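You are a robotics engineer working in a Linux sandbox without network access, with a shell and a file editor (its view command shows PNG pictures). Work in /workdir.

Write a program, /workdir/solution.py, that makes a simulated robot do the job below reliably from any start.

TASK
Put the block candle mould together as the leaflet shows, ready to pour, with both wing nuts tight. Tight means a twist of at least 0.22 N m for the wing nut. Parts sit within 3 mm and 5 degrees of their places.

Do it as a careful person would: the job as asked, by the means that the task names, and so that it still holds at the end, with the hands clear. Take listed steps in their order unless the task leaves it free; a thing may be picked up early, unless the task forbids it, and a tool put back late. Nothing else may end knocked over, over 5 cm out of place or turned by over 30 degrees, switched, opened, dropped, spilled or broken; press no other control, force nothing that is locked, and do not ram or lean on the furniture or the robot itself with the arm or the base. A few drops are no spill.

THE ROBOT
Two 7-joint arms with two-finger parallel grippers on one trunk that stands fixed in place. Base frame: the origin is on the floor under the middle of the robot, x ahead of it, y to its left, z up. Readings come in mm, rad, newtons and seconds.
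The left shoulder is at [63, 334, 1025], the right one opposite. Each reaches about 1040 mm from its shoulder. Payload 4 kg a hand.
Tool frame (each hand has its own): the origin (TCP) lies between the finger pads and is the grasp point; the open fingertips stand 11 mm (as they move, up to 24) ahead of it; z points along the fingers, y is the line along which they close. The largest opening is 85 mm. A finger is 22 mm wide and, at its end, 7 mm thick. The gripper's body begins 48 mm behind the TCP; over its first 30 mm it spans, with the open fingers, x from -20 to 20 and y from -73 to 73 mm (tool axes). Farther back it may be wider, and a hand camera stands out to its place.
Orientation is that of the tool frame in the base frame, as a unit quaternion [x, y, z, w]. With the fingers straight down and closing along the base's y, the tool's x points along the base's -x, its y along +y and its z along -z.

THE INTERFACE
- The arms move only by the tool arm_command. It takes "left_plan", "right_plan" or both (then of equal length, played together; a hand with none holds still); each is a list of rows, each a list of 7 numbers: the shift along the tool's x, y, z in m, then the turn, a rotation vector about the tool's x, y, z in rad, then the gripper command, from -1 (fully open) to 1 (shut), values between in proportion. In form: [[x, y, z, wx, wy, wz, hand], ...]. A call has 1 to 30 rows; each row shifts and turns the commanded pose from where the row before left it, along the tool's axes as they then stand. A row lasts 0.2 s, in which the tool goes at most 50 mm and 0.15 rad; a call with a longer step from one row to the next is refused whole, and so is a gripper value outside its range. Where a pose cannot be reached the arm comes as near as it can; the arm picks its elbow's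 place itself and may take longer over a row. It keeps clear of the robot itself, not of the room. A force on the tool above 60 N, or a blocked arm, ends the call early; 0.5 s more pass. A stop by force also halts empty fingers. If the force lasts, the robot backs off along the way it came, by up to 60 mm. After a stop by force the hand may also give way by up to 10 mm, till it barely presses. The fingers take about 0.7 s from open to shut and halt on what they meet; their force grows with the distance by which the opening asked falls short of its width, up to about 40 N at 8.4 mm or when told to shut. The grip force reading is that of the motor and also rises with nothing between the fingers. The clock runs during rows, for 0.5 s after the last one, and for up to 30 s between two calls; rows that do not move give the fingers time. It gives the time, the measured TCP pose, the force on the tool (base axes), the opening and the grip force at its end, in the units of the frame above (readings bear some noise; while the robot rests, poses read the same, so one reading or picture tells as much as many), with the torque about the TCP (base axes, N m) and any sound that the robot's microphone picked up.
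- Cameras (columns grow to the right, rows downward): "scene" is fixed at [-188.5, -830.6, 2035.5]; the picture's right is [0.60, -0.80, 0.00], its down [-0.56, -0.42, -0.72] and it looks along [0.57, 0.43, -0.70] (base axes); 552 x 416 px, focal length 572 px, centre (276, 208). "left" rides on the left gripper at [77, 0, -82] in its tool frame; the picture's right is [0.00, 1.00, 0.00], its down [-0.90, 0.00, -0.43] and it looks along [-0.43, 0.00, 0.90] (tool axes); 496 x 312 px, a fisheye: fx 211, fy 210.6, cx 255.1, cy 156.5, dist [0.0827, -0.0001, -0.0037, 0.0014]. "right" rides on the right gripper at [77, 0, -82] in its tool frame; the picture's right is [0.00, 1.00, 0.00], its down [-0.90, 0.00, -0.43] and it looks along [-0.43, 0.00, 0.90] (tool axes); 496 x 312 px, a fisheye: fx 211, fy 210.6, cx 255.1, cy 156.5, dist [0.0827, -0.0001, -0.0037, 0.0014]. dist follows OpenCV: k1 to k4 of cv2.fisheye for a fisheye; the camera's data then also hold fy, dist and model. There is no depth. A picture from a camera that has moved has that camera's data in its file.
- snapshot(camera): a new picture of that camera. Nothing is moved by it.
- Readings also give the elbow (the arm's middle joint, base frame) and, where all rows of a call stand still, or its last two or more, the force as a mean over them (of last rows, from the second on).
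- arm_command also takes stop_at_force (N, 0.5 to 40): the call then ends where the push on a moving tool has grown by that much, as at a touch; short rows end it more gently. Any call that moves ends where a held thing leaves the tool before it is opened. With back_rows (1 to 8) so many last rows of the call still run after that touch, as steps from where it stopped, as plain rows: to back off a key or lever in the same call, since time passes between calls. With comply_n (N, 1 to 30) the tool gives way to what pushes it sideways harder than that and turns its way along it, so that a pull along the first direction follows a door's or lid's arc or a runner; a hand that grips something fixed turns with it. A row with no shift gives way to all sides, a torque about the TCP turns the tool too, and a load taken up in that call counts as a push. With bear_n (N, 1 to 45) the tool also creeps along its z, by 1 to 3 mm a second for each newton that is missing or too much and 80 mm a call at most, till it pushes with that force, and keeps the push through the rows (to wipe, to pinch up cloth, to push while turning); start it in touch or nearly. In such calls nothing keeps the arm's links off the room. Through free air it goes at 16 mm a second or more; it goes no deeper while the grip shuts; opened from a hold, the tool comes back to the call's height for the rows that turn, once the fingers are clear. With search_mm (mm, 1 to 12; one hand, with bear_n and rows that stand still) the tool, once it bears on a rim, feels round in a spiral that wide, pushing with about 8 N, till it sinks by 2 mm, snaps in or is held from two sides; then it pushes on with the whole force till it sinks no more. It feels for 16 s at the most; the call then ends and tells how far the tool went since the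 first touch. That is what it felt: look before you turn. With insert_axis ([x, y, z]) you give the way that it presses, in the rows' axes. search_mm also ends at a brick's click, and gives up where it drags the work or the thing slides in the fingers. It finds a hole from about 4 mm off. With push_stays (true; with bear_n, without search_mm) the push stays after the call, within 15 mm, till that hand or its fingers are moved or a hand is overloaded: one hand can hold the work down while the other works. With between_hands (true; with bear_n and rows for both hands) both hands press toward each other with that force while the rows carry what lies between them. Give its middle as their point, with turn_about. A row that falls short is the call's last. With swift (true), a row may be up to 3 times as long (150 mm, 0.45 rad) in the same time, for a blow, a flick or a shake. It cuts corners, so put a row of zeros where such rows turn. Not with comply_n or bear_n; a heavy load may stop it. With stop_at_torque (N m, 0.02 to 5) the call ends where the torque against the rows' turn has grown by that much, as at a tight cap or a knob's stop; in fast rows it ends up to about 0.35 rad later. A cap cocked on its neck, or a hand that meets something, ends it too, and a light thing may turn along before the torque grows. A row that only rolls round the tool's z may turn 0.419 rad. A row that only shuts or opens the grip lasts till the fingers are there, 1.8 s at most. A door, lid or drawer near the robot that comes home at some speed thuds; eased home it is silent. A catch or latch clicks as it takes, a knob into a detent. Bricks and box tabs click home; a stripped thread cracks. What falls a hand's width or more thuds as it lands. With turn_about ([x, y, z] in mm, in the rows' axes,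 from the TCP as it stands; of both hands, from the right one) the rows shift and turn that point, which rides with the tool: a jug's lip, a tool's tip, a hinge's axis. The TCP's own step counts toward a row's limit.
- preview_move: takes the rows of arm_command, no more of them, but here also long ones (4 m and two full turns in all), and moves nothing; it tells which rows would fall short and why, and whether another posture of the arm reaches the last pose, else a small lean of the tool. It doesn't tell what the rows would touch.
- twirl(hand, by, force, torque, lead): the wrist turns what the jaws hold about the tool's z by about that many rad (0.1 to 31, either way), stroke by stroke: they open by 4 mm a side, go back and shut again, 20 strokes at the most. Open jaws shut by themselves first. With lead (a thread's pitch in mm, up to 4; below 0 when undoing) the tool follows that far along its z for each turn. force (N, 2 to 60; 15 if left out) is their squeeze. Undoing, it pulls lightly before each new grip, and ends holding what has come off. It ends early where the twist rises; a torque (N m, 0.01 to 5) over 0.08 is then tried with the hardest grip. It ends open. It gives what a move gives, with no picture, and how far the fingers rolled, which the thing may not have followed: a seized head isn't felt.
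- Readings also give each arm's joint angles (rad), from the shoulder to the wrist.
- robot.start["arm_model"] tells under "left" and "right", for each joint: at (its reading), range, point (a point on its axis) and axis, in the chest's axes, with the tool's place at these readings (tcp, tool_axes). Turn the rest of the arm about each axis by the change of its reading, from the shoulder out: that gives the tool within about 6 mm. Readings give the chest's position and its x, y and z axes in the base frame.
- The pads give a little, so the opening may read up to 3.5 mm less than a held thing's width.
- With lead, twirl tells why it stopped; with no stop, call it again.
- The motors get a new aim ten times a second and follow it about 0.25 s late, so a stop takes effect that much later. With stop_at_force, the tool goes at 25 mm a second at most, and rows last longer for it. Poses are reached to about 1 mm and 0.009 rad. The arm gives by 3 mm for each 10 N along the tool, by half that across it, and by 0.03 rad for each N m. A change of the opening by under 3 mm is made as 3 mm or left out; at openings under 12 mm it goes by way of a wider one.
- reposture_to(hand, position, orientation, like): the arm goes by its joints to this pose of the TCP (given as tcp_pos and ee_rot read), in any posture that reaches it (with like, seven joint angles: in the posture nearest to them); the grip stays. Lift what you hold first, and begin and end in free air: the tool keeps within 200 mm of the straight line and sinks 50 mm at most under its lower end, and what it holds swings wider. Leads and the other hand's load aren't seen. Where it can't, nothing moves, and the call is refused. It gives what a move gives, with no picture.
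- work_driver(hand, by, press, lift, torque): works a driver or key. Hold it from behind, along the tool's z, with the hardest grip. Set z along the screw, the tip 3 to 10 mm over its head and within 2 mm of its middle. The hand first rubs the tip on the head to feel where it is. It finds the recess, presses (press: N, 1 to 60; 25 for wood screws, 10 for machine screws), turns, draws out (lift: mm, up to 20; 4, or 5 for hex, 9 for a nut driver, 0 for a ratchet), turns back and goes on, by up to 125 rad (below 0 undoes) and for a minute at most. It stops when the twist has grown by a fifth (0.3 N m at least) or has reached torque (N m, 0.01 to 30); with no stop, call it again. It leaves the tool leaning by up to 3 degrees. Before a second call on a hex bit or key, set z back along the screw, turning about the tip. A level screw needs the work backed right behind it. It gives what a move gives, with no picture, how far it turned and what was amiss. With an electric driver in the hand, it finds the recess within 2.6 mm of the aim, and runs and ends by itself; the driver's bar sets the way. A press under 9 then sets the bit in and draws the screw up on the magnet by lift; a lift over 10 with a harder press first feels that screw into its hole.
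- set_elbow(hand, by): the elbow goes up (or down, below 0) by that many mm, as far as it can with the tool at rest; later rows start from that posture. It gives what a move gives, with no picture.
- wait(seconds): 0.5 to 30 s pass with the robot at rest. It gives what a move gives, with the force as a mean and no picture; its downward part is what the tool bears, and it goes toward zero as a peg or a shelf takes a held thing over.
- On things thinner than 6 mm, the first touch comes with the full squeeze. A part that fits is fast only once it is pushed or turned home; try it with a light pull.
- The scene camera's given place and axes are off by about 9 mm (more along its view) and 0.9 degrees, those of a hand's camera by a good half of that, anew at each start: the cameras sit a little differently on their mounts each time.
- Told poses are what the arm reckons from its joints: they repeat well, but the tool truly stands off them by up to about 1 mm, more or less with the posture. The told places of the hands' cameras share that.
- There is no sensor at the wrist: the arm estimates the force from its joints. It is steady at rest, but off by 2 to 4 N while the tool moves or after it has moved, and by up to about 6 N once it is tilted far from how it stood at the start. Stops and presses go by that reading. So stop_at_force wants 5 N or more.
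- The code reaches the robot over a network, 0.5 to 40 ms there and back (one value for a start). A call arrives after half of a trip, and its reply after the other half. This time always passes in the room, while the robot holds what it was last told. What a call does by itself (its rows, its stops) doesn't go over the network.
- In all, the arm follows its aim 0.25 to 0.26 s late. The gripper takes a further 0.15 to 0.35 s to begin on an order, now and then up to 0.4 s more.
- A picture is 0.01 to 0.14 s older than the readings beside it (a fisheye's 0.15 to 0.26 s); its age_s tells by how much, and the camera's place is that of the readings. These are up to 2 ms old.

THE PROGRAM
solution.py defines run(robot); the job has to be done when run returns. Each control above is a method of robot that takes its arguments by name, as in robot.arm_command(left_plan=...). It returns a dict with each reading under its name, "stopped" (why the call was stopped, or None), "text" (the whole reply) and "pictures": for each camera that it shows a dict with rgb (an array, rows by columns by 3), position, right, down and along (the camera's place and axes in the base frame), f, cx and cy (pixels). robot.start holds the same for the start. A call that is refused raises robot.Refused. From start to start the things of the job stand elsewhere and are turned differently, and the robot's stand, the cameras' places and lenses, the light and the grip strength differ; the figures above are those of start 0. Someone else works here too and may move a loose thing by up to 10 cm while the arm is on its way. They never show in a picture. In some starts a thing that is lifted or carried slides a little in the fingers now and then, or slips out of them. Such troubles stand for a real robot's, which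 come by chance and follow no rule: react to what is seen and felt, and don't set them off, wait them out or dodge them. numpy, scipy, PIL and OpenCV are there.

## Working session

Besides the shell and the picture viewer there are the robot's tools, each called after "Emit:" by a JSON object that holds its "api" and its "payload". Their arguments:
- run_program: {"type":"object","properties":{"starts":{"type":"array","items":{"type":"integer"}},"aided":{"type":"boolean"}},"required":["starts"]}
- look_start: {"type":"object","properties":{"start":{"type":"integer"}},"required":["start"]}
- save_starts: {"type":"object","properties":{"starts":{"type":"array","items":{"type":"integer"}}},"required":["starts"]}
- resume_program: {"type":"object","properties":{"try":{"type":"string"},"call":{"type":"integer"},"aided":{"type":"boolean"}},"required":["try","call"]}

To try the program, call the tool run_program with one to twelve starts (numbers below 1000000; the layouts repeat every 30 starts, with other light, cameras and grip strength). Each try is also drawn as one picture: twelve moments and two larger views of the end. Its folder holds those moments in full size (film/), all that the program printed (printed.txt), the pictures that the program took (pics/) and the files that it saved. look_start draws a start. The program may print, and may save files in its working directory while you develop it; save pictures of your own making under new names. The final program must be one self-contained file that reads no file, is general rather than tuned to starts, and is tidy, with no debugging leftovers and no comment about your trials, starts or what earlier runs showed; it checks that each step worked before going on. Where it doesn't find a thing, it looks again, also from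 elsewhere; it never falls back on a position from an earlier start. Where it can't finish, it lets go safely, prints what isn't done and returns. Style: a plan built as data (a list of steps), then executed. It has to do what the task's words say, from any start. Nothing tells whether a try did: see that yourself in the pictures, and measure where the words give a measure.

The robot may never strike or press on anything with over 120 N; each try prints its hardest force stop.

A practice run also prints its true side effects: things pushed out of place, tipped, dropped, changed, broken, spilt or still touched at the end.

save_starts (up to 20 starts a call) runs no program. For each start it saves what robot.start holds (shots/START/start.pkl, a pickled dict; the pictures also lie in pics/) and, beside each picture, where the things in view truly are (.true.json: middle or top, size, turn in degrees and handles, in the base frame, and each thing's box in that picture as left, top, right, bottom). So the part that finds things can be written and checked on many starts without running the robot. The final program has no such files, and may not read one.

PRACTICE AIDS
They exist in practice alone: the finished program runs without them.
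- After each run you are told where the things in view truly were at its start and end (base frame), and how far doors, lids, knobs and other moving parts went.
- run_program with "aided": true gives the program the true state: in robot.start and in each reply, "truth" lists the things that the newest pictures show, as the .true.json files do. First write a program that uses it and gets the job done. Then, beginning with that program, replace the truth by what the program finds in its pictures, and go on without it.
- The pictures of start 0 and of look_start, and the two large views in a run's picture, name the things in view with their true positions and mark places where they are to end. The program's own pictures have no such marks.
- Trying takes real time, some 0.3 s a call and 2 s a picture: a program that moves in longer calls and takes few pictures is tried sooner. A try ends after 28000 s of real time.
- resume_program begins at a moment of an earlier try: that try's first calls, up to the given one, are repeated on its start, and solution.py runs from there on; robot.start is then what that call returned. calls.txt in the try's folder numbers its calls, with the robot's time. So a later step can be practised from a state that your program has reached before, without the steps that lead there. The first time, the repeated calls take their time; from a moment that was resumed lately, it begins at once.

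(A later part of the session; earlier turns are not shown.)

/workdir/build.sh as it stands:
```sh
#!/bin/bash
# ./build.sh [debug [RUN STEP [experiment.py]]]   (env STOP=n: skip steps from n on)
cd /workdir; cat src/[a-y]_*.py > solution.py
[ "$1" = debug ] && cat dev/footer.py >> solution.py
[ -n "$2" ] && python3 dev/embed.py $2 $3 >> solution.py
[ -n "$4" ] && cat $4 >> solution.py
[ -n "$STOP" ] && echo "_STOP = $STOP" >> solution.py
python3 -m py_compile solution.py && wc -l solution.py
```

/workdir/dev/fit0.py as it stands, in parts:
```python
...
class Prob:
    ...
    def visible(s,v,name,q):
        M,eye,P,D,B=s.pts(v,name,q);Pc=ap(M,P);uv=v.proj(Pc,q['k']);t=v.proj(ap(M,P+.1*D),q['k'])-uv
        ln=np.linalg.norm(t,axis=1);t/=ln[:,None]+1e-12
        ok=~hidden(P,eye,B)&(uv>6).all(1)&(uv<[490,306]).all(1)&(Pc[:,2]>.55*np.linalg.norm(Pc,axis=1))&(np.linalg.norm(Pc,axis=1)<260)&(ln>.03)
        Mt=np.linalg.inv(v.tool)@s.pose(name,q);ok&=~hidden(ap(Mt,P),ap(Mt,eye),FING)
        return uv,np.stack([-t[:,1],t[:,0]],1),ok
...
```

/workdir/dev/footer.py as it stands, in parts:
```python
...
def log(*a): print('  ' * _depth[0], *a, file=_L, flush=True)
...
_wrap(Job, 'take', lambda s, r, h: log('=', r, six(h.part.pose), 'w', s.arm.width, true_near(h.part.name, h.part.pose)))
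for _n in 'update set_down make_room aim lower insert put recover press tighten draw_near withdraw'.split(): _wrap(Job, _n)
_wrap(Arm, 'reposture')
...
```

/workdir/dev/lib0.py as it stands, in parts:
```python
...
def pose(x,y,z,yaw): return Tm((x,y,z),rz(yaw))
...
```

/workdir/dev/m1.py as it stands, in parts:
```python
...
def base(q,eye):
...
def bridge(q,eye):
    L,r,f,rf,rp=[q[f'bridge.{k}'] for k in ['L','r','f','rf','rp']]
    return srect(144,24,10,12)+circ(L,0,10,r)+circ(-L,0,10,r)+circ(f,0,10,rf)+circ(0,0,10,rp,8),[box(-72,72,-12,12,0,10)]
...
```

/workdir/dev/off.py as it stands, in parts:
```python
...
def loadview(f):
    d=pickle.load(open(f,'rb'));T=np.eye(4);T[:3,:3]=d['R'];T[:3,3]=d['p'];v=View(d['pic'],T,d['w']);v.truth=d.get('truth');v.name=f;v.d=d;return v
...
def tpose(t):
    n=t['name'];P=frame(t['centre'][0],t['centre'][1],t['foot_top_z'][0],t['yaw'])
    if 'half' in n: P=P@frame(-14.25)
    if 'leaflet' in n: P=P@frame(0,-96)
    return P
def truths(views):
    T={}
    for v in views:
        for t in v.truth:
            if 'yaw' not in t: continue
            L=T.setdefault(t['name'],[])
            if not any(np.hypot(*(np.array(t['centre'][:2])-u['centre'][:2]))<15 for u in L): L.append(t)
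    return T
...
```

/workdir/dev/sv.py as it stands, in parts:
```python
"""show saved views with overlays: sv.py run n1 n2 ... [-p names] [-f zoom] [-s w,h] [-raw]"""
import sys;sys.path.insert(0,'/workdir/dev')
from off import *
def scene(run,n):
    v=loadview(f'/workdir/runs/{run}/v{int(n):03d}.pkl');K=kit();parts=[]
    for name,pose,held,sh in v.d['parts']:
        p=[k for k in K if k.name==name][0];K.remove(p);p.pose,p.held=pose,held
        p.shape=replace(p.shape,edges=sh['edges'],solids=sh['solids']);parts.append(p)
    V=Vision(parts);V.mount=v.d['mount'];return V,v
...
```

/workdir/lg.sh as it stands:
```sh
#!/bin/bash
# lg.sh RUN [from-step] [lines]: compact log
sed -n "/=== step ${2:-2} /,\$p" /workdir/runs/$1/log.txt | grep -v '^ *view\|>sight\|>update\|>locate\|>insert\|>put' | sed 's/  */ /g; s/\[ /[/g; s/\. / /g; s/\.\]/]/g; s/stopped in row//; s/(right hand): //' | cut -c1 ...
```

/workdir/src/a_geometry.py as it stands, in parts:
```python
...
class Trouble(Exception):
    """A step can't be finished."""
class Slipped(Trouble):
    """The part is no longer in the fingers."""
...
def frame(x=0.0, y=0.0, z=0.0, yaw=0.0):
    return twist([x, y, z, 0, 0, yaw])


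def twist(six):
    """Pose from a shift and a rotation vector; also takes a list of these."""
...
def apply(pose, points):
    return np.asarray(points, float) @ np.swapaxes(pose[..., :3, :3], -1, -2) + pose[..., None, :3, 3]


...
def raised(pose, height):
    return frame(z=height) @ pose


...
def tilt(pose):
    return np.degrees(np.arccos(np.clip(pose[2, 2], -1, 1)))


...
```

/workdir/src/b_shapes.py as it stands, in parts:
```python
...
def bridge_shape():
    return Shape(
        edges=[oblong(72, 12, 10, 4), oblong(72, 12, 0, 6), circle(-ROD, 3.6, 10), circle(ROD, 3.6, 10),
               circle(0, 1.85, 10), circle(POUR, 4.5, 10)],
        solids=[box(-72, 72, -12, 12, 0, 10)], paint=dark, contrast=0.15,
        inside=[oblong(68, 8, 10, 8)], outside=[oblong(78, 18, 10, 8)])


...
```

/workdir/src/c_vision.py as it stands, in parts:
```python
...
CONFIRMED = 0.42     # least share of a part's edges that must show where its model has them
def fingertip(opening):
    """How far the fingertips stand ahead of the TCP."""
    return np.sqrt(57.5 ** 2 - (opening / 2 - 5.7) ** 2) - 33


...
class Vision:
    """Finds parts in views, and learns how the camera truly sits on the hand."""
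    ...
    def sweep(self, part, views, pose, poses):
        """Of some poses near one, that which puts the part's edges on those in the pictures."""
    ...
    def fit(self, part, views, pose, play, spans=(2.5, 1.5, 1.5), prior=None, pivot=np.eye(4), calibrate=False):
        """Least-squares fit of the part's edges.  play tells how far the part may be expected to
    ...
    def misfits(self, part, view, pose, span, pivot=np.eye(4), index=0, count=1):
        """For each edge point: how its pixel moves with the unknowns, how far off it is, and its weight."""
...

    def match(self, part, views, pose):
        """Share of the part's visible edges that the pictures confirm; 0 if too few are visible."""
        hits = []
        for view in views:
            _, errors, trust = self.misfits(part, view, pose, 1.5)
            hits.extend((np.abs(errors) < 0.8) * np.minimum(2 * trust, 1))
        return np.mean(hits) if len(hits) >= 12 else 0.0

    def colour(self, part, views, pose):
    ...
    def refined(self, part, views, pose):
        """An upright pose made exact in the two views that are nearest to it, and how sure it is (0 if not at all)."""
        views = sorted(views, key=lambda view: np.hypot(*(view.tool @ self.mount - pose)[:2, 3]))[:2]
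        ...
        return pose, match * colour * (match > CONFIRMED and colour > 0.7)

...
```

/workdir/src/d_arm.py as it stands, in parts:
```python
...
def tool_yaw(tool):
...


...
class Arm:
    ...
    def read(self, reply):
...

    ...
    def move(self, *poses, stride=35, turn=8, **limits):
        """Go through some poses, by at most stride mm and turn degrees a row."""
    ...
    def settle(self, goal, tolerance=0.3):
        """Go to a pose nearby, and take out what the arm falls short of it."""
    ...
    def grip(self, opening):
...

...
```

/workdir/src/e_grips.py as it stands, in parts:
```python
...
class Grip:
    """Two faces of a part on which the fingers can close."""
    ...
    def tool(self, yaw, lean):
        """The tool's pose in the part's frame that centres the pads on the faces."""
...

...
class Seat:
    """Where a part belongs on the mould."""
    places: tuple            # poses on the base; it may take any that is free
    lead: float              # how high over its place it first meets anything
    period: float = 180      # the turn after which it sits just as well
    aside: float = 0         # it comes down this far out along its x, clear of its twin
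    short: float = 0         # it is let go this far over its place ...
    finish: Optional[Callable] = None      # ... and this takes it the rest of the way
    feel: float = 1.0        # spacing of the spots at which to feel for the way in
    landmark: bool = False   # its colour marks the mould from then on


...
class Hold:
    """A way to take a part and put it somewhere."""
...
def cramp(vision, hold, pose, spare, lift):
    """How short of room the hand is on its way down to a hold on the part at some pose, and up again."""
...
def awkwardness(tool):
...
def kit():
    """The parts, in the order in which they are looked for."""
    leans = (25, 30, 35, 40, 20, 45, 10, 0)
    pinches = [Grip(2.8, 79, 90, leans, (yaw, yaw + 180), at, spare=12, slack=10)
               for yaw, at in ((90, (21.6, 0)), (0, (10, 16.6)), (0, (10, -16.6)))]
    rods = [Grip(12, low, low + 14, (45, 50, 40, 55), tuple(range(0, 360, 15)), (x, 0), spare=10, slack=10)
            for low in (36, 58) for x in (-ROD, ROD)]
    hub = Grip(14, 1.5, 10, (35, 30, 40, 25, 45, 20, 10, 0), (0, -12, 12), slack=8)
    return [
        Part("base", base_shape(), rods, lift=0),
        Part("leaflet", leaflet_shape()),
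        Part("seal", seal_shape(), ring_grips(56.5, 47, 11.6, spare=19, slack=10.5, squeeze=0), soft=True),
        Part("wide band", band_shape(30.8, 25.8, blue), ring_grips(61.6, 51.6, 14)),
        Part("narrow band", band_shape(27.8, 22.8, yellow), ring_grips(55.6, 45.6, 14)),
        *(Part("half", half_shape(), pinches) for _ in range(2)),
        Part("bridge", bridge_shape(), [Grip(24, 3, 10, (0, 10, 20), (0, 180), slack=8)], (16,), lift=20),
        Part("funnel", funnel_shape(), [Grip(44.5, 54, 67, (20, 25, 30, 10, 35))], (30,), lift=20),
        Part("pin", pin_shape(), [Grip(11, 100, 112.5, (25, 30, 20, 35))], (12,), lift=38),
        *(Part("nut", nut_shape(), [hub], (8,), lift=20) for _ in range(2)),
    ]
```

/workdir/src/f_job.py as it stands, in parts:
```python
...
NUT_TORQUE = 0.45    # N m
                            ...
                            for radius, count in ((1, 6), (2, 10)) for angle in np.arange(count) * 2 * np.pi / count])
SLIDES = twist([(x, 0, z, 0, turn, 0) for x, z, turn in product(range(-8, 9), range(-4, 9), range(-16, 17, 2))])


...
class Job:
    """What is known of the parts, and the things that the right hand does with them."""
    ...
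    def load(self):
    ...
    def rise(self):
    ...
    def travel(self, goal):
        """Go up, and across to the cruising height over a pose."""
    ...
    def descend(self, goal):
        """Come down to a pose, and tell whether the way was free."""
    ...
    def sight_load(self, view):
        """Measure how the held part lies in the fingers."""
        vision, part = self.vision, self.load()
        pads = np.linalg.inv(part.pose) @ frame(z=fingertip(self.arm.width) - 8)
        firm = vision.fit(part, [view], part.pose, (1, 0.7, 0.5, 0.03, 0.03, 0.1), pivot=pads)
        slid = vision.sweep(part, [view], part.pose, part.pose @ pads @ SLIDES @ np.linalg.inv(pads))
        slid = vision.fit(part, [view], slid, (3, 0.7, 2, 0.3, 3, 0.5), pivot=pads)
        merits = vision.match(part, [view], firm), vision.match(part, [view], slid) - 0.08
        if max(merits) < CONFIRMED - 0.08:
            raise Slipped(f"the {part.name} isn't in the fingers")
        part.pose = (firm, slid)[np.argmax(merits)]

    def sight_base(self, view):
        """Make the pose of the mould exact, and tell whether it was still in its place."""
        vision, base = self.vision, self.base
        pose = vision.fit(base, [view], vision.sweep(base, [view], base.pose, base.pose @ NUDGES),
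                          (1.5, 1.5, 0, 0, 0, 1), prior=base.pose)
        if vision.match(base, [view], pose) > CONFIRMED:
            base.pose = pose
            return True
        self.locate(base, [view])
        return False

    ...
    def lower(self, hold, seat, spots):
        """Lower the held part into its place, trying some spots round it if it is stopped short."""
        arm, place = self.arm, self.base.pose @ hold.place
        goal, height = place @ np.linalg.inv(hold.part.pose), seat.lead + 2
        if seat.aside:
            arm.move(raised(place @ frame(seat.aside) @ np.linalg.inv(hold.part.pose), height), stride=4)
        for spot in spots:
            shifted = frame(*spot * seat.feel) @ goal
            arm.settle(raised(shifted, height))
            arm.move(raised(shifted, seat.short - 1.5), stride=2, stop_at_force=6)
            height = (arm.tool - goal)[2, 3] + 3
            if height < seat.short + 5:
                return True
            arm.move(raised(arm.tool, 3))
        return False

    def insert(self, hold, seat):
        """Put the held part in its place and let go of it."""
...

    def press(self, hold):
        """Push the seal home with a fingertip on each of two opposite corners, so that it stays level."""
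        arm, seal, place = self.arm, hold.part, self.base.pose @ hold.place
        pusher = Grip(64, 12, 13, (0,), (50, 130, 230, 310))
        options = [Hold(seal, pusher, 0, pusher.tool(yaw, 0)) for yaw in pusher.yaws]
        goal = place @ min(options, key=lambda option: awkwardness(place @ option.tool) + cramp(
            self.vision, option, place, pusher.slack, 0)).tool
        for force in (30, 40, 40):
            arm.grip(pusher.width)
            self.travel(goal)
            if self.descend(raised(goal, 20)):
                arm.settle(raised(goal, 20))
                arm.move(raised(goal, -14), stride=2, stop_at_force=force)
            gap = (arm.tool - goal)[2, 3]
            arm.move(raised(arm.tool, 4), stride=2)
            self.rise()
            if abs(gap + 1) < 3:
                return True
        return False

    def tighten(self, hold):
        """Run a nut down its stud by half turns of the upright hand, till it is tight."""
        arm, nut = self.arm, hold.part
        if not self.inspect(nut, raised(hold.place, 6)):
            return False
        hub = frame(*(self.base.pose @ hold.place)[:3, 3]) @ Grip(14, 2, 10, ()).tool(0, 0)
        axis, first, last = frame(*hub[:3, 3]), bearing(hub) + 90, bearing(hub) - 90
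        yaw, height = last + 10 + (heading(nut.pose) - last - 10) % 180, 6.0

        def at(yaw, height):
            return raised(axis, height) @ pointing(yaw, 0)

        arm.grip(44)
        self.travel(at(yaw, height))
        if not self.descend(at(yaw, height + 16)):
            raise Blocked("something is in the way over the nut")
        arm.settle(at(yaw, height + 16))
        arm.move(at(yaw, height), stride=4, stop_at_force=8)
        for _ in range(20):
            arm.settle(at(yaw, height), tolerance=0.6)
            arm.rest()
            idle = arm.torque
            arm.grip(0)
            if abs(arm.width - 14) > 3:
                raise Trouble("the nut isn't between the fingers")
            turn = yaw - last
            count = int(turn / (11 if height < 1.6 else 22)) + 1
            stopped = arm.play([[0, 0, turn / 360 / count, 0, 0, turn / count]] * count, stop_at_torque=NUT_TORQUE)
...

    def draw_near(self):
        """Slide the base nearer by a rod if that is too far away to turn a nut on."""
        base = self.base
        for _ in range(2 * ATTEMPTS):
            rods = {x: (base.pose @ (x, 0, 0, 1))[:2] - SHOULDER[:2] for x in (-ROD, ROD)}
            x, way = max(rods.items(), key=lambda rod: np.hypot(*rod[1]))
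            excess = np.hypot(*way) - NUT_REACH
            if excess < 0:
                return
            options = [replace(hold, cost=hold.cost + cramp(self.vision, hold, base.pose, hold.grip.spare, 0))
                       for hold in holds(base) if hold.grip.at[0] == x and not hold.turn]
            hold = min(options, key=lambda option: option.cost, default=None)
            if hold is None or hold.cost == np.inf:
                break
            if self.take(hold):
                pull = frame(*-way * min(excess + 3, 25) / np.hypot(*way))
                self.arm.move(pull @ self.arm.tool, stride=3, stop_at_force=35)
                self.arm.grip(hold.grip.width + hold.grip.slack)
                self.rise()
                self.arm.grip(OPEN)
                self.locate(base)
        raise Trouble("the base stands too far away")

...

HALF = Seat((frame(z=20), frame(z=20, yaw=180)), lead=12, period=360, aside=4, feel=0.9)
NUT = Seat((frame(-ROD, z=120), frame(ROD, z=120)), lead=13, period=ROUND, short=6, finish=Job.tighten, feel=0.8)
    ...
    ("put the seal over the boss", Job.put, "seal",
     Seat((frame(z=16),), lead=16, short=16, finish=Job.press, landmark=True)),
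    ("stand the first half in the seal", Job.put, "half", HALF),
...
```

```bash
cd /workdir && ./lg.sh 023_start0 3 400 | grep -v '^ base\|^ at \|= False$\|= True$' | sed "s/{'stop_at_force': /F/; s/{'stop_at_torque': /Q/; s/ w[0-9.]* at([^)]*)//" | head -60
```

```text
 === step 3 call 140 t211.8
 >take half lean25 c7.6 [call 140 t211.8]
 = True [652.89 92.23 900 -83.04 0 ] w 2.8 TRUE [653.26 92.14 900 -83 ] tilt 0
 >aim half lean25 c7.6 [call 152 t225.8]
 load [623.12 -213.37 1054.31 -98.09 0.26] m0.87 inhand [21.03 -7.98 104.71] TRUE [622.98 -212.89 1055 -98 ] tilt 0
 load [620.38 -212.49 935.62 -98.58 0.16] m0.80 inhand [21.32 -7.8 104.72] TRUE [620.23 -211.93 936 -99 ] tilt 0
 >lower half lean25 c7.6 [call 159 t239.2]
 >inspect half [call 169 t250.0]
 = True [-0.45 0.19 0.13 0 -0 0.04] [622.66 -208.41 920.13 -98.47 0 ] m0.76 c2.2 TRUE [622.23 -207.93 920 -99 ] tilt 0
 === step 4 call 176 t257.9
 >take half lean25 c13.5 [call 176 t257.9]
 = True [559.25 150.42 900 102.22 0 ] w 2.8 TRUE [559.21 151.12 900 103 ] tilt 0
 >aim half lean25 c13.5 [call 188 t272.3]
 load [602.37 -201.82 1046.68 81.31 10.93] m0.81 inhand [22.62 9.27 115.45] TRUE [621.77 -204.07 1056 81 ] tilt 0
 load [622.52 -204.66 935.89 81.31 0.13] m0.62 inhand [22.66 8.85 115.67] TRUE [631.77 -205.07 944 81 ] tilt 11
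 >lower half lean25 c13.5 [call 195 t286.3]
 play F6} [617.2 -184.3 1039.1] yaw-9 f [1.5, -1.6, 1.9] T 0.1 w 2.8  8 the force []
 >aim half lean25 c13.5 [call 201 t294.7]
 load [622.8 -205.15 1054.24 81.52 0.11] m0.85 inhand [22.84 8.78 115.65] TRUE [632.77 -206.07 1063 81 ] tilt 11
 load [624.11 -204.44 935.66 81.73 0.37] m0.68 inhand [22.77 8.65 115.61] TRUE [633.77 -205.07 944 81 ] tilt 11
 >lower half lean25 c13.5 [call 208 t304.1]
 play F6} [617.6 -184.7 1038.7] yaw-9 f [0.1, -0.5, 2.7] T -0.13 w 2.8  8 the force []
 play F6} [618.2 -184 1038.7] yaw-9 f [-0.4, 0.9, 1.5] T -0.07 w 2.8  4 the force []
 play F6} [617.7 -183.5 1038.6] yaw-9 f [-0.4, -0.8, 0.7] T -0.1 w 2.8  5 the force []
 play F6} [616.7 -183.3 1038.7] yaw-9 f [0.3, 0.2, 1.6] T -0.09 w 2.8  4 the force []
 play F6} [615.5 -184.5 1038.8] yaw-9 f [0.0, -0.8, 1.3] T -0.09 w 2.8  4 the force []
 play F6} [616.9 -184.9 1038.9] yaw-9 f [0.7, -0.9, 1.2] T -0.04 w 2.8  4 the force []
 >aim half lean25 c13.5 [call 258 t354.2]
 load [623.32 -204.38 1055.11 81.08 0.27] m0.85 inhand [22.81 8.98 115.4 ] TRUE [632.77 -205.07 1064 81 ] tilt 10
 load [621.29 -205.46 935.58 81.7 0.17] m0.61 inhand [22.73 7.87 115.99] TRUE [631.77 -206.07 945 81 ] tilt 11
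 >lower half lean25 c13.5 [call 265 t363.7]
 play F6} [618.2 -185.1 1039 ] yaw-9 f [1.3, -2.1, 1.5] T 0.08 w 2.8  9 the force []
 >aim half lean25 c13.5 [call 275 t375.9]
 load [624.62 -204.77 1055.88 81.51 0.37] m0.68 inhand [22.83 8.54 115.56] TRUE [633.77 -205.07 1064 81 ] tilt 11
 load [617.61 -203.72 931.02 81.57 3.47] m0.79 inhand [22.54 10.57 120.93] TRUE [632.77 -205.07 946 81 ] tilt 11
 load [623.74 -203.78 936.5 81.5 0.22] m0.81 inhand [22.62 10.66 120.69] TRUE [634.77 -205.07 951 81 ] tilt 15
 >lower half lean25 c13.5 [call 290 t391.7]
 >inspect half [call 295 t397.7]
 = False [-0.88 -0.45 -0.07 0 -0 -5.18] [622.56 -209.32 919.93 76.27 0 ] m0.45 c-0.5 TRUE [622.23 -207.93 920 -99 ] tilt 0
 !! Trouble the half can't be found
 !! Trouble the half can't be found
 >withdraw [call 347 t450.6]
```

```bash
cd /workdir && ./lg.sh 023_start0 2 40 | sed "s/{'stop_at_force': /F/; s/ w[0-9.]* at([^)]*)//" | head -36; grep -B1 -A1 'sight_load' runs/023_start0/log.txt | grep 'view\|load \[' | sed 's/  */ /g' | cut -c1-120 | sed -n '9,20p'
```

```text
 === step 2 call 34 t50.1
 >take seal lean35 c10.0 [call 34 t50.1]
 at [660.71 -49.04 900 -64.91 0 ] TRUE [661 -49 900 -66] tilt 0
 = False
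 = True [661.34 -49.13 900 -65.24 0 ] w 55.7 TRUE [661 -49 900 -66] tilt 0
 >aim seal lean35 c10.0 [call 46 t78.3]
 !! Slipped the seal isn't in the fingers
 !! Slipped the seal isn't in the fingers
 !! Slipped the seal isn't in the fingers
 >recover [call 49 t83.4]
 at [659.81 -48.29 900 -65.21 0 ] TRUE [660 -49 900 -65] tilt 0
 >take seal lean35 c9.3 [call 76 t109.1]
 at [659.82 -48.76 900 -65.3 0 ] TRUE [660 -49 900 -65] tilt 0
 = False
 = True [660.24 -48.4 900 -65.6 0 ] w 55.2 TRUE [660 -49 900 -65] tilt 0
 >aim seal lean35 c9.3 [call 89 t128.9]
 load [623.85 -208.06 1053.21 -98.59 5.28] m0.88 inhand [0.16 -10.39 27.37] TRUE [624 -208 1055 -98] tilt 0
 base True [622.3 -208.47 900 -98.64 0 ] m0.60 TRUE [622 -209 900 -99] tilt 0
 load [621.46 -209.57 936.83 -98.49 0.22] m0.90 inhand [-0.06 -10.09 27.73] TRUE [622 -210 936 -98] tilt 5
 base True [622.45 -209.04 900 -98.54 0 ] m0.79 TRUE [622 -209 900 -99] tilt 0
 = True
 >lower seal lean35 c9.3 [call 96 t141.7]
 = True
 >press seal lean35 c9.3 [call 104 t150.7]
 play F30} [622.8 -209.1 959.3] yaw32 f [-0.9, -1.3, 6.1] T -0.13 w 64.1  17 the forc []
 play {} [622.6 -208.5 970.8] yaw31 f [-1.1, 0.8, 1.4] T 0.04 w 64.1  3 the held []
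 play {} [622.8 -209.2 969.7] yaw32 f [-1.5, -1.2, 0.7] T -0.19 w 64.1  3 the held []
 = True
 >inspect seal [call 133 t204.9]
 = True [-1.06 -0.95 -0.63 0 0 0.2 ] [621.66 -207.78 915.37 -98.35 0 ] m0.75 c3.0 TRUE [623 -209 916 -99] tilt 0
 === step 3 call 140 t211.8
 >take half lean25 c7.6 [call 140 t211.8]
 at [654.06 91.57 900 -86.16 0 ] TRUE [653.26 92.14 900 -83 ] tilt 0
 = False
 = True [652.89 92.23 900 -83.04 0 ] w 2.8 TRUE [653.26 92.14 900 -83 ] tilt 0
 >aim half lean25 c7.6 [call 152 t225.8]
 load [ 620.38 -212.49 935.62 -98.58 0.16] m0.80 inhand [ 21.32 -7.8 104.72] TRUE [ 620.23 -211.93 936. -99. ] tilt 0
 view 36 call 191 [ 618.5 -180.9 1161.7] j [ 0.3 0.4 -0. 1.1 0.3 1.3 -0.6]
 load [ 602.37 -201.82 1046.68 81.31 10.93] m0.81 inhand [ 22.62 9.27 115.45] TRUE [ 621.77 -204.07 1056. 81. ] tilt 0
 view 37 call 195 [ 617.4 -181.1 1051.6] j [ 0.5 0.3 0. 1.7 0.5 0.7 -0.9]
 load [ 622.52 -204.66 935.89 81.31 0.13] m0.62 inhand [ 22.66 8.85 115.67] TRUE [ 631.77 -205.07 944. 81. ] tilt 11
 view 38 call 204 [ 617.7 -181.3 1169.9] j [ 0.4 0.3 -0. 1.4 0.4 1. -0.7]
 load [ 622.8 -205.15 1054.24 81.52 0.11] m0.85 inhand [ 22.84 8.78 115.65] TRUE [ 632.77 -206.07 1063. 81. ] tilt 11
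 view 39 call 208 [ 618.1 -180.5 1051.2] j [ 0.5 0.3 0. 1.7 0.5 0.7 -0.9]
 load [ 624.11 -204.44 935.66 81.73 0.37] m0.68 inhand [ 22.77 8.65 115.61] TRUE [ 633.77 -205.07 944. 81. ] tilt 11
 view 40 call 261 [ 618.4 -180.8 1170.6] j [ 0.4 0.3 -0. 1.3 0.4 1. -0.7]
 load [ 623.32 -204.38 1055.11 81.08 0.27] m0.85 inhand [ 22.81 8.98 115.4 ] TRUE [ 632.77 -205.07 1064. 81. ] tilt 10
 view 41 call 265 [ 616.8 -181.5 1051.5] j [ 0.5 0.3 0. 1.7 0.5 0.7 -0.9]
```

```bash
cd /workdir && python3 dev/sv.py 023_start0 36 38 39 023_start4 21 22 24 -p half -f 3 -s 165,170 -n 3 -c 255,205
```

```text
(no output)
```

View /workdir/view/a.png

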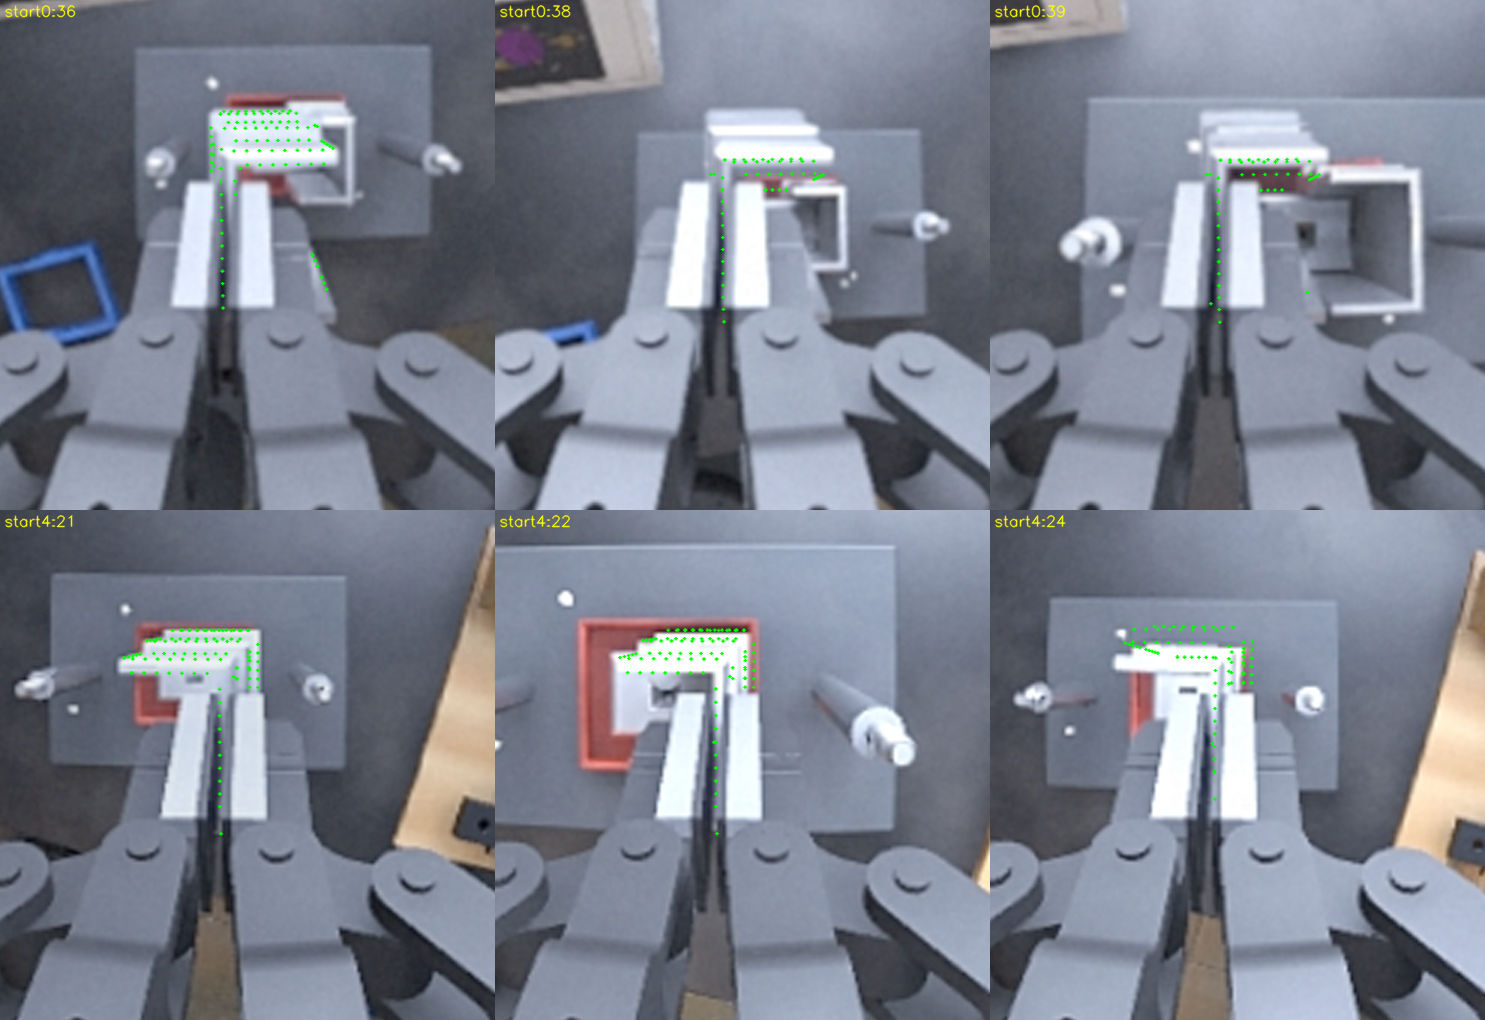

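```bash
cd /workdir && cat > dev/t9.py <<'EOF'
"""in-hand fits: firm against slid"""
import sys;sys.path.insert(0,'/workdir/dev')
from sv import *
import re
C={'half':(14.25,0,45),'seal':(0,0,6),'wide band':(0,0,7),'narrow band':(0,0,7),'bridge':(0,0,5),'nut':(0,0,10.5),'pin':(0,0,56.5),'funnel':(0,0,33.5)}
def hits(V,p,v,pose):
    _,e,t=V.misfits(p,v,pose,1.5);h=(np.abs(e)<.8)*np.minimum(2*t,1);return h.sum(),len(h)
def rep(V,p,v,pose):
    w=v.tool@pose;c=apply(w,[C[p.name]])[0];key=p.name.split()[0]
    T=[t for t in v.truth if key in t['name'] and 'yaw' in t]
    if not T: return 'no truth'
    t=min(T,key=lambda t:np.linalg.norm(c-t['centre']));h,n=hits(V,p,v,pose)
    return '%s t%.0f/%d %3.0f/%3d'%(np.round(c-t['centre']),tilt(w),t['tilt'],h,n)
names=sys.argv[1].split(',')
for run in sys.argv[2:]:
    L=open(f'runs/{run}/log.txt').read().split('\n');prev=None
    for i,l in enumerate(L):
        if '>take' in l: prev=None
        if '>sight_load' in l:
            n=int(re.search(r'view (\d+)',L[i-1]).group(1));V,v=scene(run,n);p=[p for p in V.parts if p.held][0]
            if p.name.split()[0] not in names: continue
            if prev is not None: p.pose=prev
            pads=np.linalg.inv(p.pose)@frame(z=fingertip(v.d['w'])-8)
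            firm=V.fit(p,[v],p.pose,(1,.7,.5,.03,.03,.1),pivot=pads)
            slid=V.sweep(p,[v],p.pose,p.pose@pads@SLIDES@np.linalg.inv(pads));slid=V.fit(p,[v],slid,(3,.7,2,.3,3,.5),pivot=pads)
            sc=[1.5*h-.5*m for h,m in (hits(V,p,v,q) for q in (firm,slid))];k=sc[1]>sc[0]*1.15+3
            prev=(firm,slid)[int(k)];print(run[-6:],n,p.name[:5],'firm',rep(V,p,v,firm),'| slid',rep(V,p,v,slid),'SLID' if k else '')
EOF
python3 dev/t9.py half,seal 023_start0 023_start4 023_start7 | sed 's/  */ /g; s/\. / /g; s/\.\]/]/g'
```

```text
start0 13 seal firm [ -38 -159 155] t0/0 41/174 | slid [ -35 -158 148] t11/0 69/180 SLID
start0 24 seal firm [-0 -0 -1] t0/0 117/155 | slid [-1 0 -2] t5/0 137/156 SLID
start0 25 seal firm [-1 0 -1] t0/5 142/157 | slid [-0 0 -1] t3/5 142/156 
start0 30 half firm [ 0 -0 -1] t0/0 90/103 | slid [ 5 -1 -2] t6/0 52/ 86 
start0 31 half firm [ 0 -0 -0] t0/0 81/102 | slid [ 2 -1 -7] t5/0 51/ 75 
start0 36 half firm [1 1 0] t0/0 68/ 95 | slid [-11 1 -10] t11/0 39/ 48 
start0 37 half firm [ 1 -0 1] t11/11 77/ 94 | slid [-11 2 -10] t3/11 14/ 30 
start0 38 half firm [1 1 0] t11/11 73/ 97 | slid [-11 3 -4] t4/11 43/ 55 
start0 39 half firm [0 1 0] t11/11 69/ 97 | slid [-10 3 -11] t1/11 26/ 34 
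start0 40 half firm [1 1 0] t11/10 62/ 96 | slid [ -9 3 -10] t1/10 39/ 45 
start0 41 half firm [1 1 0] t11/11 70/ 95 | slid [ -9 3 -11] t1/11 28/ 37 
start0 42 half firm [1 1 0] t11/11 58/ 96 | slid [ 5 0 -7] t8/11 52/ 81 
start0 43 half firm [1 1 0] t11/11 65/ 95 | slid [-10 3 -11] t1/11 20/ 34 
start0 44 half firm [1 1 0] t15/15 58/ 95 | slid [ -9 3 -12] t3/15 29/ 46 
start4 13 seal firm [ 1 -0 -0] t0/0 134/168 | slid [ 2 -0 2] t2/0 161/165 SLID
start4 14 seal firm [1 0 2] t0/2 154/169 | slid [ 3 0 -8] t8/2 106/117 
start4 19 half firm [2 1 4] t0/1 77/101 | slid [2 1 2] t1/1 88/ 99 SLID
start4 20 half firm [2 1 2] t0/0 87/ 99 | slid [ 3 1 -3] t6/0 61/ 71 
start4 21 half firm [2 0 3] t0/1 80/100 | slid [2 0 3] t0/1 78/100 
start4 22 half firm [ 3 -0 5] t0/2 38/100 | slid [ 6 0 -1] t5/2 40/ 72 SLID
start4 23 half firm [ 6 -1 -1] t0/4 50/ 76 | slid [ 4 -1 -10] t6/4 56/ 78 SLID
start4 24 half firm [ 6 -0 -10] t6/2 42/ 85 | slid [ 3 -1 -10] t2/2 44/ 63 SLID
start4 25 half firm [ 3 -1 -11] t3/2 49/ 58 | slid [ 1 -2 -17] t9/2 51/ 64 
start4 26 half firm [ 3 -1 -10] t3/2 38/ 63 | slid [ 2 -2 -4] t9/2 37/ 64 
start4 27 half firm [ 3 -1 -11] t3/2 46/ 58 | slid [ 2 -1 -17] t9/2 49/ 64 
start4 32 half firm [2 0 0] t0/0 89/ 97 | slid [ 2 0 -3] t0/0 92/ 99 
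start4 33 half firm [ 1 -0 -0] t0/1 91/ 97 | slid [ 1 -0 -4] t1/1 90/ 99 
start4 34 half firm [2 0 0] t0/0 86/ 97 | slid [2 1 1] t1/0 88/100 
start4 35 half firm [ 1 0 -0] t0/0 92/ 97 | slid [ 1 0 -3] t1/0 93/ 98 
start7 13 seal firm [ 0 -0 -0] t0/0 115/166 | slid [-0 -0 -1] t7/0 138/168 SLID
start7 14 seal firm [-0 -0 -1] t0/7 127/166 | slid [-2 1 -5] t2/7 125/165 
start7 19 half firm [ 1 0 -0] t0/0 63/102 | slid [1 1 5] t0/0 75/103 SLID
start7 20 half firm [ 1 -0 5] t0/1 81/103 | slid [ 2 -1 -3] t3/1 54/ 86 
start7 21 half firm [1 0 5] t0/0 71/107 | slid [3 0 1] t7/0 36/ 78 
start7 22 half firm [0 0 5] t0/0 79/105 | slid [-14 -1 -7] t13/0 30/ 46 
start7 23 half firm [ 1 0 11] t0/1 50/106 | slid [ 1 0 10] t3/1 49/ 96 
start7 24 half firm [-2 -0 11] t0/2 53/109 | slid [2 1 5] t3/2 51/ 94 
start7 25 half firm [-1 -1 11] t0/4 39/110 | slid [2 0 5] t4/4 51/108 SLID
start7 26 half firm [2 0 5] t0/5 47/110 | slid [-12 -2 -4] t10/5 38/ 70 SLID
start7 27 half firm [-11 -2 -6] t0/12 39/ 69 | slid [-3 0 0] t7/12 74/ 85 SLID
start7 28 half firm [-3 -0 0] t0/5 45/ 86 | slid [ 0 0 -1] t4/5 56/ 66 SLID
start7 29 half firm [ 0 0 -1] t0/8 54/ 66 | slid [-3 -0 -4] t4/8 61/ 87 
start7 34 half firm [ 1 1 -0] t0/0 74/107 | slid [ 6 2 -4] t5/0 72/100 
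start7 35 half firm [1 0 0] t0/0 82/108 | slid [ 3 0 -3] t8/0 57/ 82 
```

```bash
cd /workdir && grep -A8 '>take bridge' runs/023_start7/log.txt | sed 's/  */ /g' | cut -c1-130; grep -A1 '>locate bridge' runs/023_start7/log.txt | head -2; n=$(grep -A3 '>take bridge' runs/023_start7/log.txt | grep -o 'view [0-9]*' | head -1 | cut -d' ' -f2); python3 dev/sv.py 023_start7 $n $((n+1)) $((n+2)) -p bridge -f 2.5 -s 200,100 -n 3
```

```text
 >take bridge w24 at(0, 0) lean0 c7.4 [call 355 t487.1]
 >update bridge [call 356 t489.8]
 view 53 call 358 [ 614.6 -503.3 1065.7] j [-0.1 0.7 0.6 0.8 -0.4 1.7 -0.7]
 >locate bridge [call 358 t490.8]
 at [ 615.13 -503.94 916. 114.34 0. ] TRUE [ 615. -504. 916. -66.] tilt 0
 = False
 view 54 call 363 [ 615.5 -503.4 971.5] j [-0. 0.7 0.6 1.1 -0.4 1.4 -0.6]
 = True [ 615.27 -504.43 916. 114.57 0. ] w 24.2 TRUE [ 615. -504. 916. -66.] tilt 0
 >insert bridge w24 at(0, 0) lean0 c7.4 [call 366 t502.9]
   >locate bridge  [call 34 t50.9]
     at [ 615.44 -503.77  916.    -65.56    0.  ] TRUE [ 615. -504.  916.  -66.] tilt 0
```

View /workdir/view/a.png

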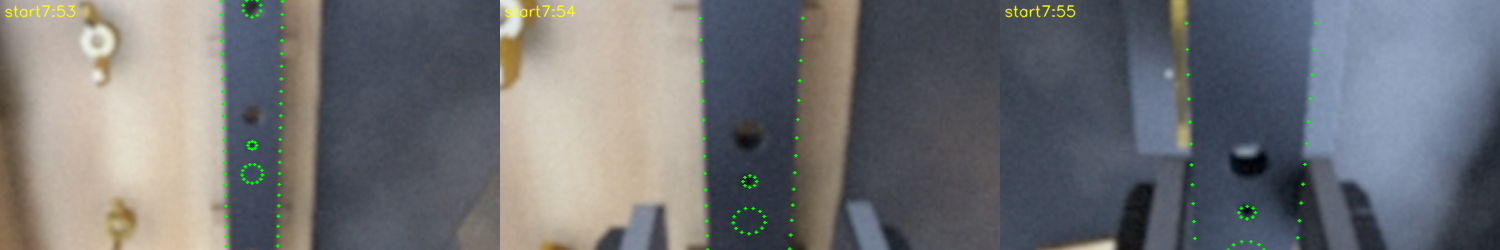

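```bash
cd /workdir
python3 - <<'EOF'
def sub(f,old,new):
    s=open(f).read(); assert old in s,(f,old); open(f,'w').write(s.replace(old,new))
B,C,D,E,F=['src/'+x for x in('b_shapes.py','c_vision.py','d_arm.py','e_grips.py','f_job.py')]
sub(B,"paint=dark, contrast=0.15,","paint=dark, contrast=0.15, period=360,")
sub(C,'''    def match(self, part, views, pose):
        """Share of the part's visible edges that the pictures confirm; 0 if too few are visible."""
        hits = []
        for view in views:
            _, errors, trust = self.misfits(part, view, pose, 1.5)
            hits.extend((np.abs(errors) < 0.8) * np.minimum(2 * trust, 1))
        return np.mean(hits) if len(hits) >= 12 else 0.0
''','''    def hits(self, part, views, pose):
        """For each visible edge point, how well the pictures confirm it."""
        rows = [self.misfits(part, view, pose, 1.5) for view in views]
        return np.concatenate([(np.abs(errors) < 0.8) * np.minimum(2 * trust, 1) for _, errors, trust in rows])

    def match(self, part, views, pose):
        """Share of the part's visible edges that the pictures confirm; 0 if too few are visible."""
        hits = self.hits(part, views, pose)
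        return hits.mean() if len(hits) >= 12 else 0.0
''')
sub(F,'''SLIDES = twist([(x, 0, z, 0, turn, 0) for x, z, turn in product(range(-8, 9), range(-4, 9), range(-16, 17, 2))])
''','''# How a held part may have moved between the pads: poses to try, play in the fit, and the credit given to it.
SLIDES = [(twist([[0] * 6]), (1, 0.7, 0.5, 0.03, 0.03, 0.1), 1.0),
          (twist([(x, 0, z, 0, 0, 0) for x, z in product(np.arange(-5, 3.1, 0.5), np.arange(-1, 5.1, 0.5))]),
           (1.5, 0.7, 1.5, 0.03, 0.3, 0.1), 0.85),
          (twist([(x, 0, z, 0, turn, 0) for x, z, turn in product(range(-8, 9), range(-4, 9), range(-16, 17, 2))]),
           (3, 0.7, 2, 0.3, 3, 0.5), 0.65)]
''')
s=open(F).read()
a=s.index("        firm = vision.fit(");b=s.index("    def sight_base(")
s=s[:a]+'''        options = []
        for moves, play, credit in SLIDES:
            pose = vision.sweep(part, [view], part.pose, part.pose @ pads @ moves @ np.linalg.inv(pads))
            pose = vision.fit(part, [view], pose, play, pivot=pads)
            options.append((credit * max((vision.hits(part, [view], pose) - 1 / 3).sum(), 0), pose))
        pose = max(options, key=lambda option: option[0])[1]
        if vision.match(part, [view], pose) < CONFIRMED:
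            raise Slipped(f"the {part.name} isn't in the fingers")
        part.pose = pose

'''+s[b:]
s=s.replace('''            height = (arm.tool - goal)[2, 3] + 3
            if height < seat.short + 5:
                return True
''','''            gap = (arm.tool - goal)[2, 3]
            if gap < seat.short + seat.snug:
                return True
            height = gap + 3
''')
a=s.index("    def press(");b=s.index("    def tighten(")
s=s[:a]+'''    def press(self, goal, opening):
        """Push down with the fingertips till the tool is at a pose, and tell whether it got there."""
        arm = self.arm
        for _ in range(3):
            arm.grip(opening)
            self.travel(goal)
            if self.descend(raised(goal, 18)):
                arm.settle(raised(goal, 18))
                for depth in (3, 4, 6, 8, 10, 12):
                    if arm.move(raised(goal, -depth), stride=2, stop_at_force=40) or (arm.tool - goal)[2, 3] < 0:
                        break
            gap = (arm.tool - goal)[2, 3]
            arm.move(raised(arm.tool, 10), stride=3)
            self.rise()
            if -4 < gap < 1.8:
                return True
        return False

    def press_seal(self, hold):
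        """Push the seal home with a fingertip on each of two opposite corners, so that it stays level."""
        place, pusher = self.base.pose @ hold.place, Grip(64, 12, 13, (0,), (50, 130, 230, 310))
        best = min((Hold(hold.part, pusher, 0, pusher.tool(yaw, 0)) for yaw in pusher.yaws),
                   key=lambda option: awkwardness(place @ option.tool) + cramp(self.vision, option, place, 0, 0))
        return self.press(place @ best.tool, pusher.width)

    def press_half(self, hold):
        """Push a half home with shut fingers on the wall by which it was held."""
        return self.press(raised(self.base.pose @ hold.place @ hold.tool, hold.grip.top - hold.grip.low), 0)

'''+s[b:]
s=s.replace("finish=Job.press,","finish=Job.press_seal,").replace("aside=4, feel=0.9)","aside=4, snug=6, finish=Job.press_half, feel=0.9)")
a=s.index("        for _ in range(20):\n            arm.settle(at(yaw");b=s.index("    def draw_near(")
s=s[:a]+'''        stops = 0
        for _ in range(24):
            arm.settle(at(yaw, height), tolerance=0.6)
            arm.grip(0)
            if abs(arm.width - 14) > 3:
                raise Trouble("the nut isn't between the fingers")
            turn = yaw - last
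            count = int(turn / (11 if height < 1.6 else 22)) + 1
            stopped = arm.play([[0, 0, turn / 360 / count, 0, 0, turn / count]] * count, stop_at_torque=NUT_TORQUE)
            reached = last + (tool_yaw(arm.tool) - last + 45) % 360 - 45
            height, stops = max(height - (yaw - reached) / 360, 0), (stops + 1) * stopped
            arm.grip(44)
            if stops == 2:
                self.rise()
                return True
            yaw = reached + 180 * (reached < last + 40)
            arm.play([[0, 0, 0, 0, 0, (reached - yaw) / 8]] * 8)
        raise Trouble("the nut doesn't get tight")

'''+s[b:]
open(F,'w').write(s)
sub(E,"    finish: Optional[Callable] = None ","    snug: float = 4          # ... or up to this much higher, if it sticks ...\n    finish: Optional[Callable] = None ")
sub('dev/footer.py',"recover press tighten","recover press press_seal press_half tighten")
EOF
cat > dev/t10.py <<'EOF'
import sys;sys.path.insert(0,'/workdir/dev')
from sv import *
mounts=pickle.load(open('dev/mounts.pkl','rb'))
for s in range(100,112):
    sv=[loadview(f'runs/017_start{s}/sv{i}.pkl') for i in range(5)];cl=[loadview(f'runs/017_start{s}/bridge.pkl')]
    T=truths(sv);K=kit();V=Vision(K);V.mount,K[0].pose=mounts[s];p=[k for k in K if k.name=='bridge'][0];out=[]
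    for views in (sv[:2],cl):
        pose,_=V.refined(p,views,tpose(T['mould bridge'][0]));fl=pose@frame(yaw=180)
        out.append('hits %.1f'%(V.hits(p,views,pose).sum()-V.hits(p,views,fl).sum()));out.append('match %.3f'%(V.match(p,views,pose)-V.match(p,views,fl)))
    print(s,T['mould bridge'][0]['yaw'],out)
EOF
python3 dev/t10.py; ./build.sh debug
```

```text
100 -92.0 ['hits 23.0', 'match 0.091', 'hits 12.0', 'match 0.096']
101 -89.0 ['hits 19.9', 'match 0.078', 'hits 9.0', 'match 0.072']
102 -92.0 ['hits 18.2', 'match 0.070', 'hits 9.4', 'match 0.075']
103 -84.0 ['hits 13.6', 'match 0.059', 'hits 8.6', 'match 0.070']
104 -88.0 ['hits 12.8', 'match 0.050', 'hits 8.9', 'match 0.071']
105 -73.0 ['hits 16.4', 'match 0.065', 'hits 10.9', 'match 0.087']
106 -95.0 ['hits 18.0', 'match 0.078', 'hits 9.0', 'match 0.072']
107 -98.0 ['hits 14.6', 'match 0.058', 'hits 7.6', 'match 0.062']
108 -107.0 ['hits 11.7', 'match 0.046', 'hits 8.7', 'match 0.073']
109 -82.0 ['hits 18.7', 'match 0.074', 'hits 8.0', 'match 0.066']
110 -101.0 ['hits 17.9', 'match 0.078', 'hits 9.9', 'match 0.082']
111 -88.0 ['hits 21.0', 'match 0.091', 'hits 12.0', 'match 0.096']
1418 solution.py
```

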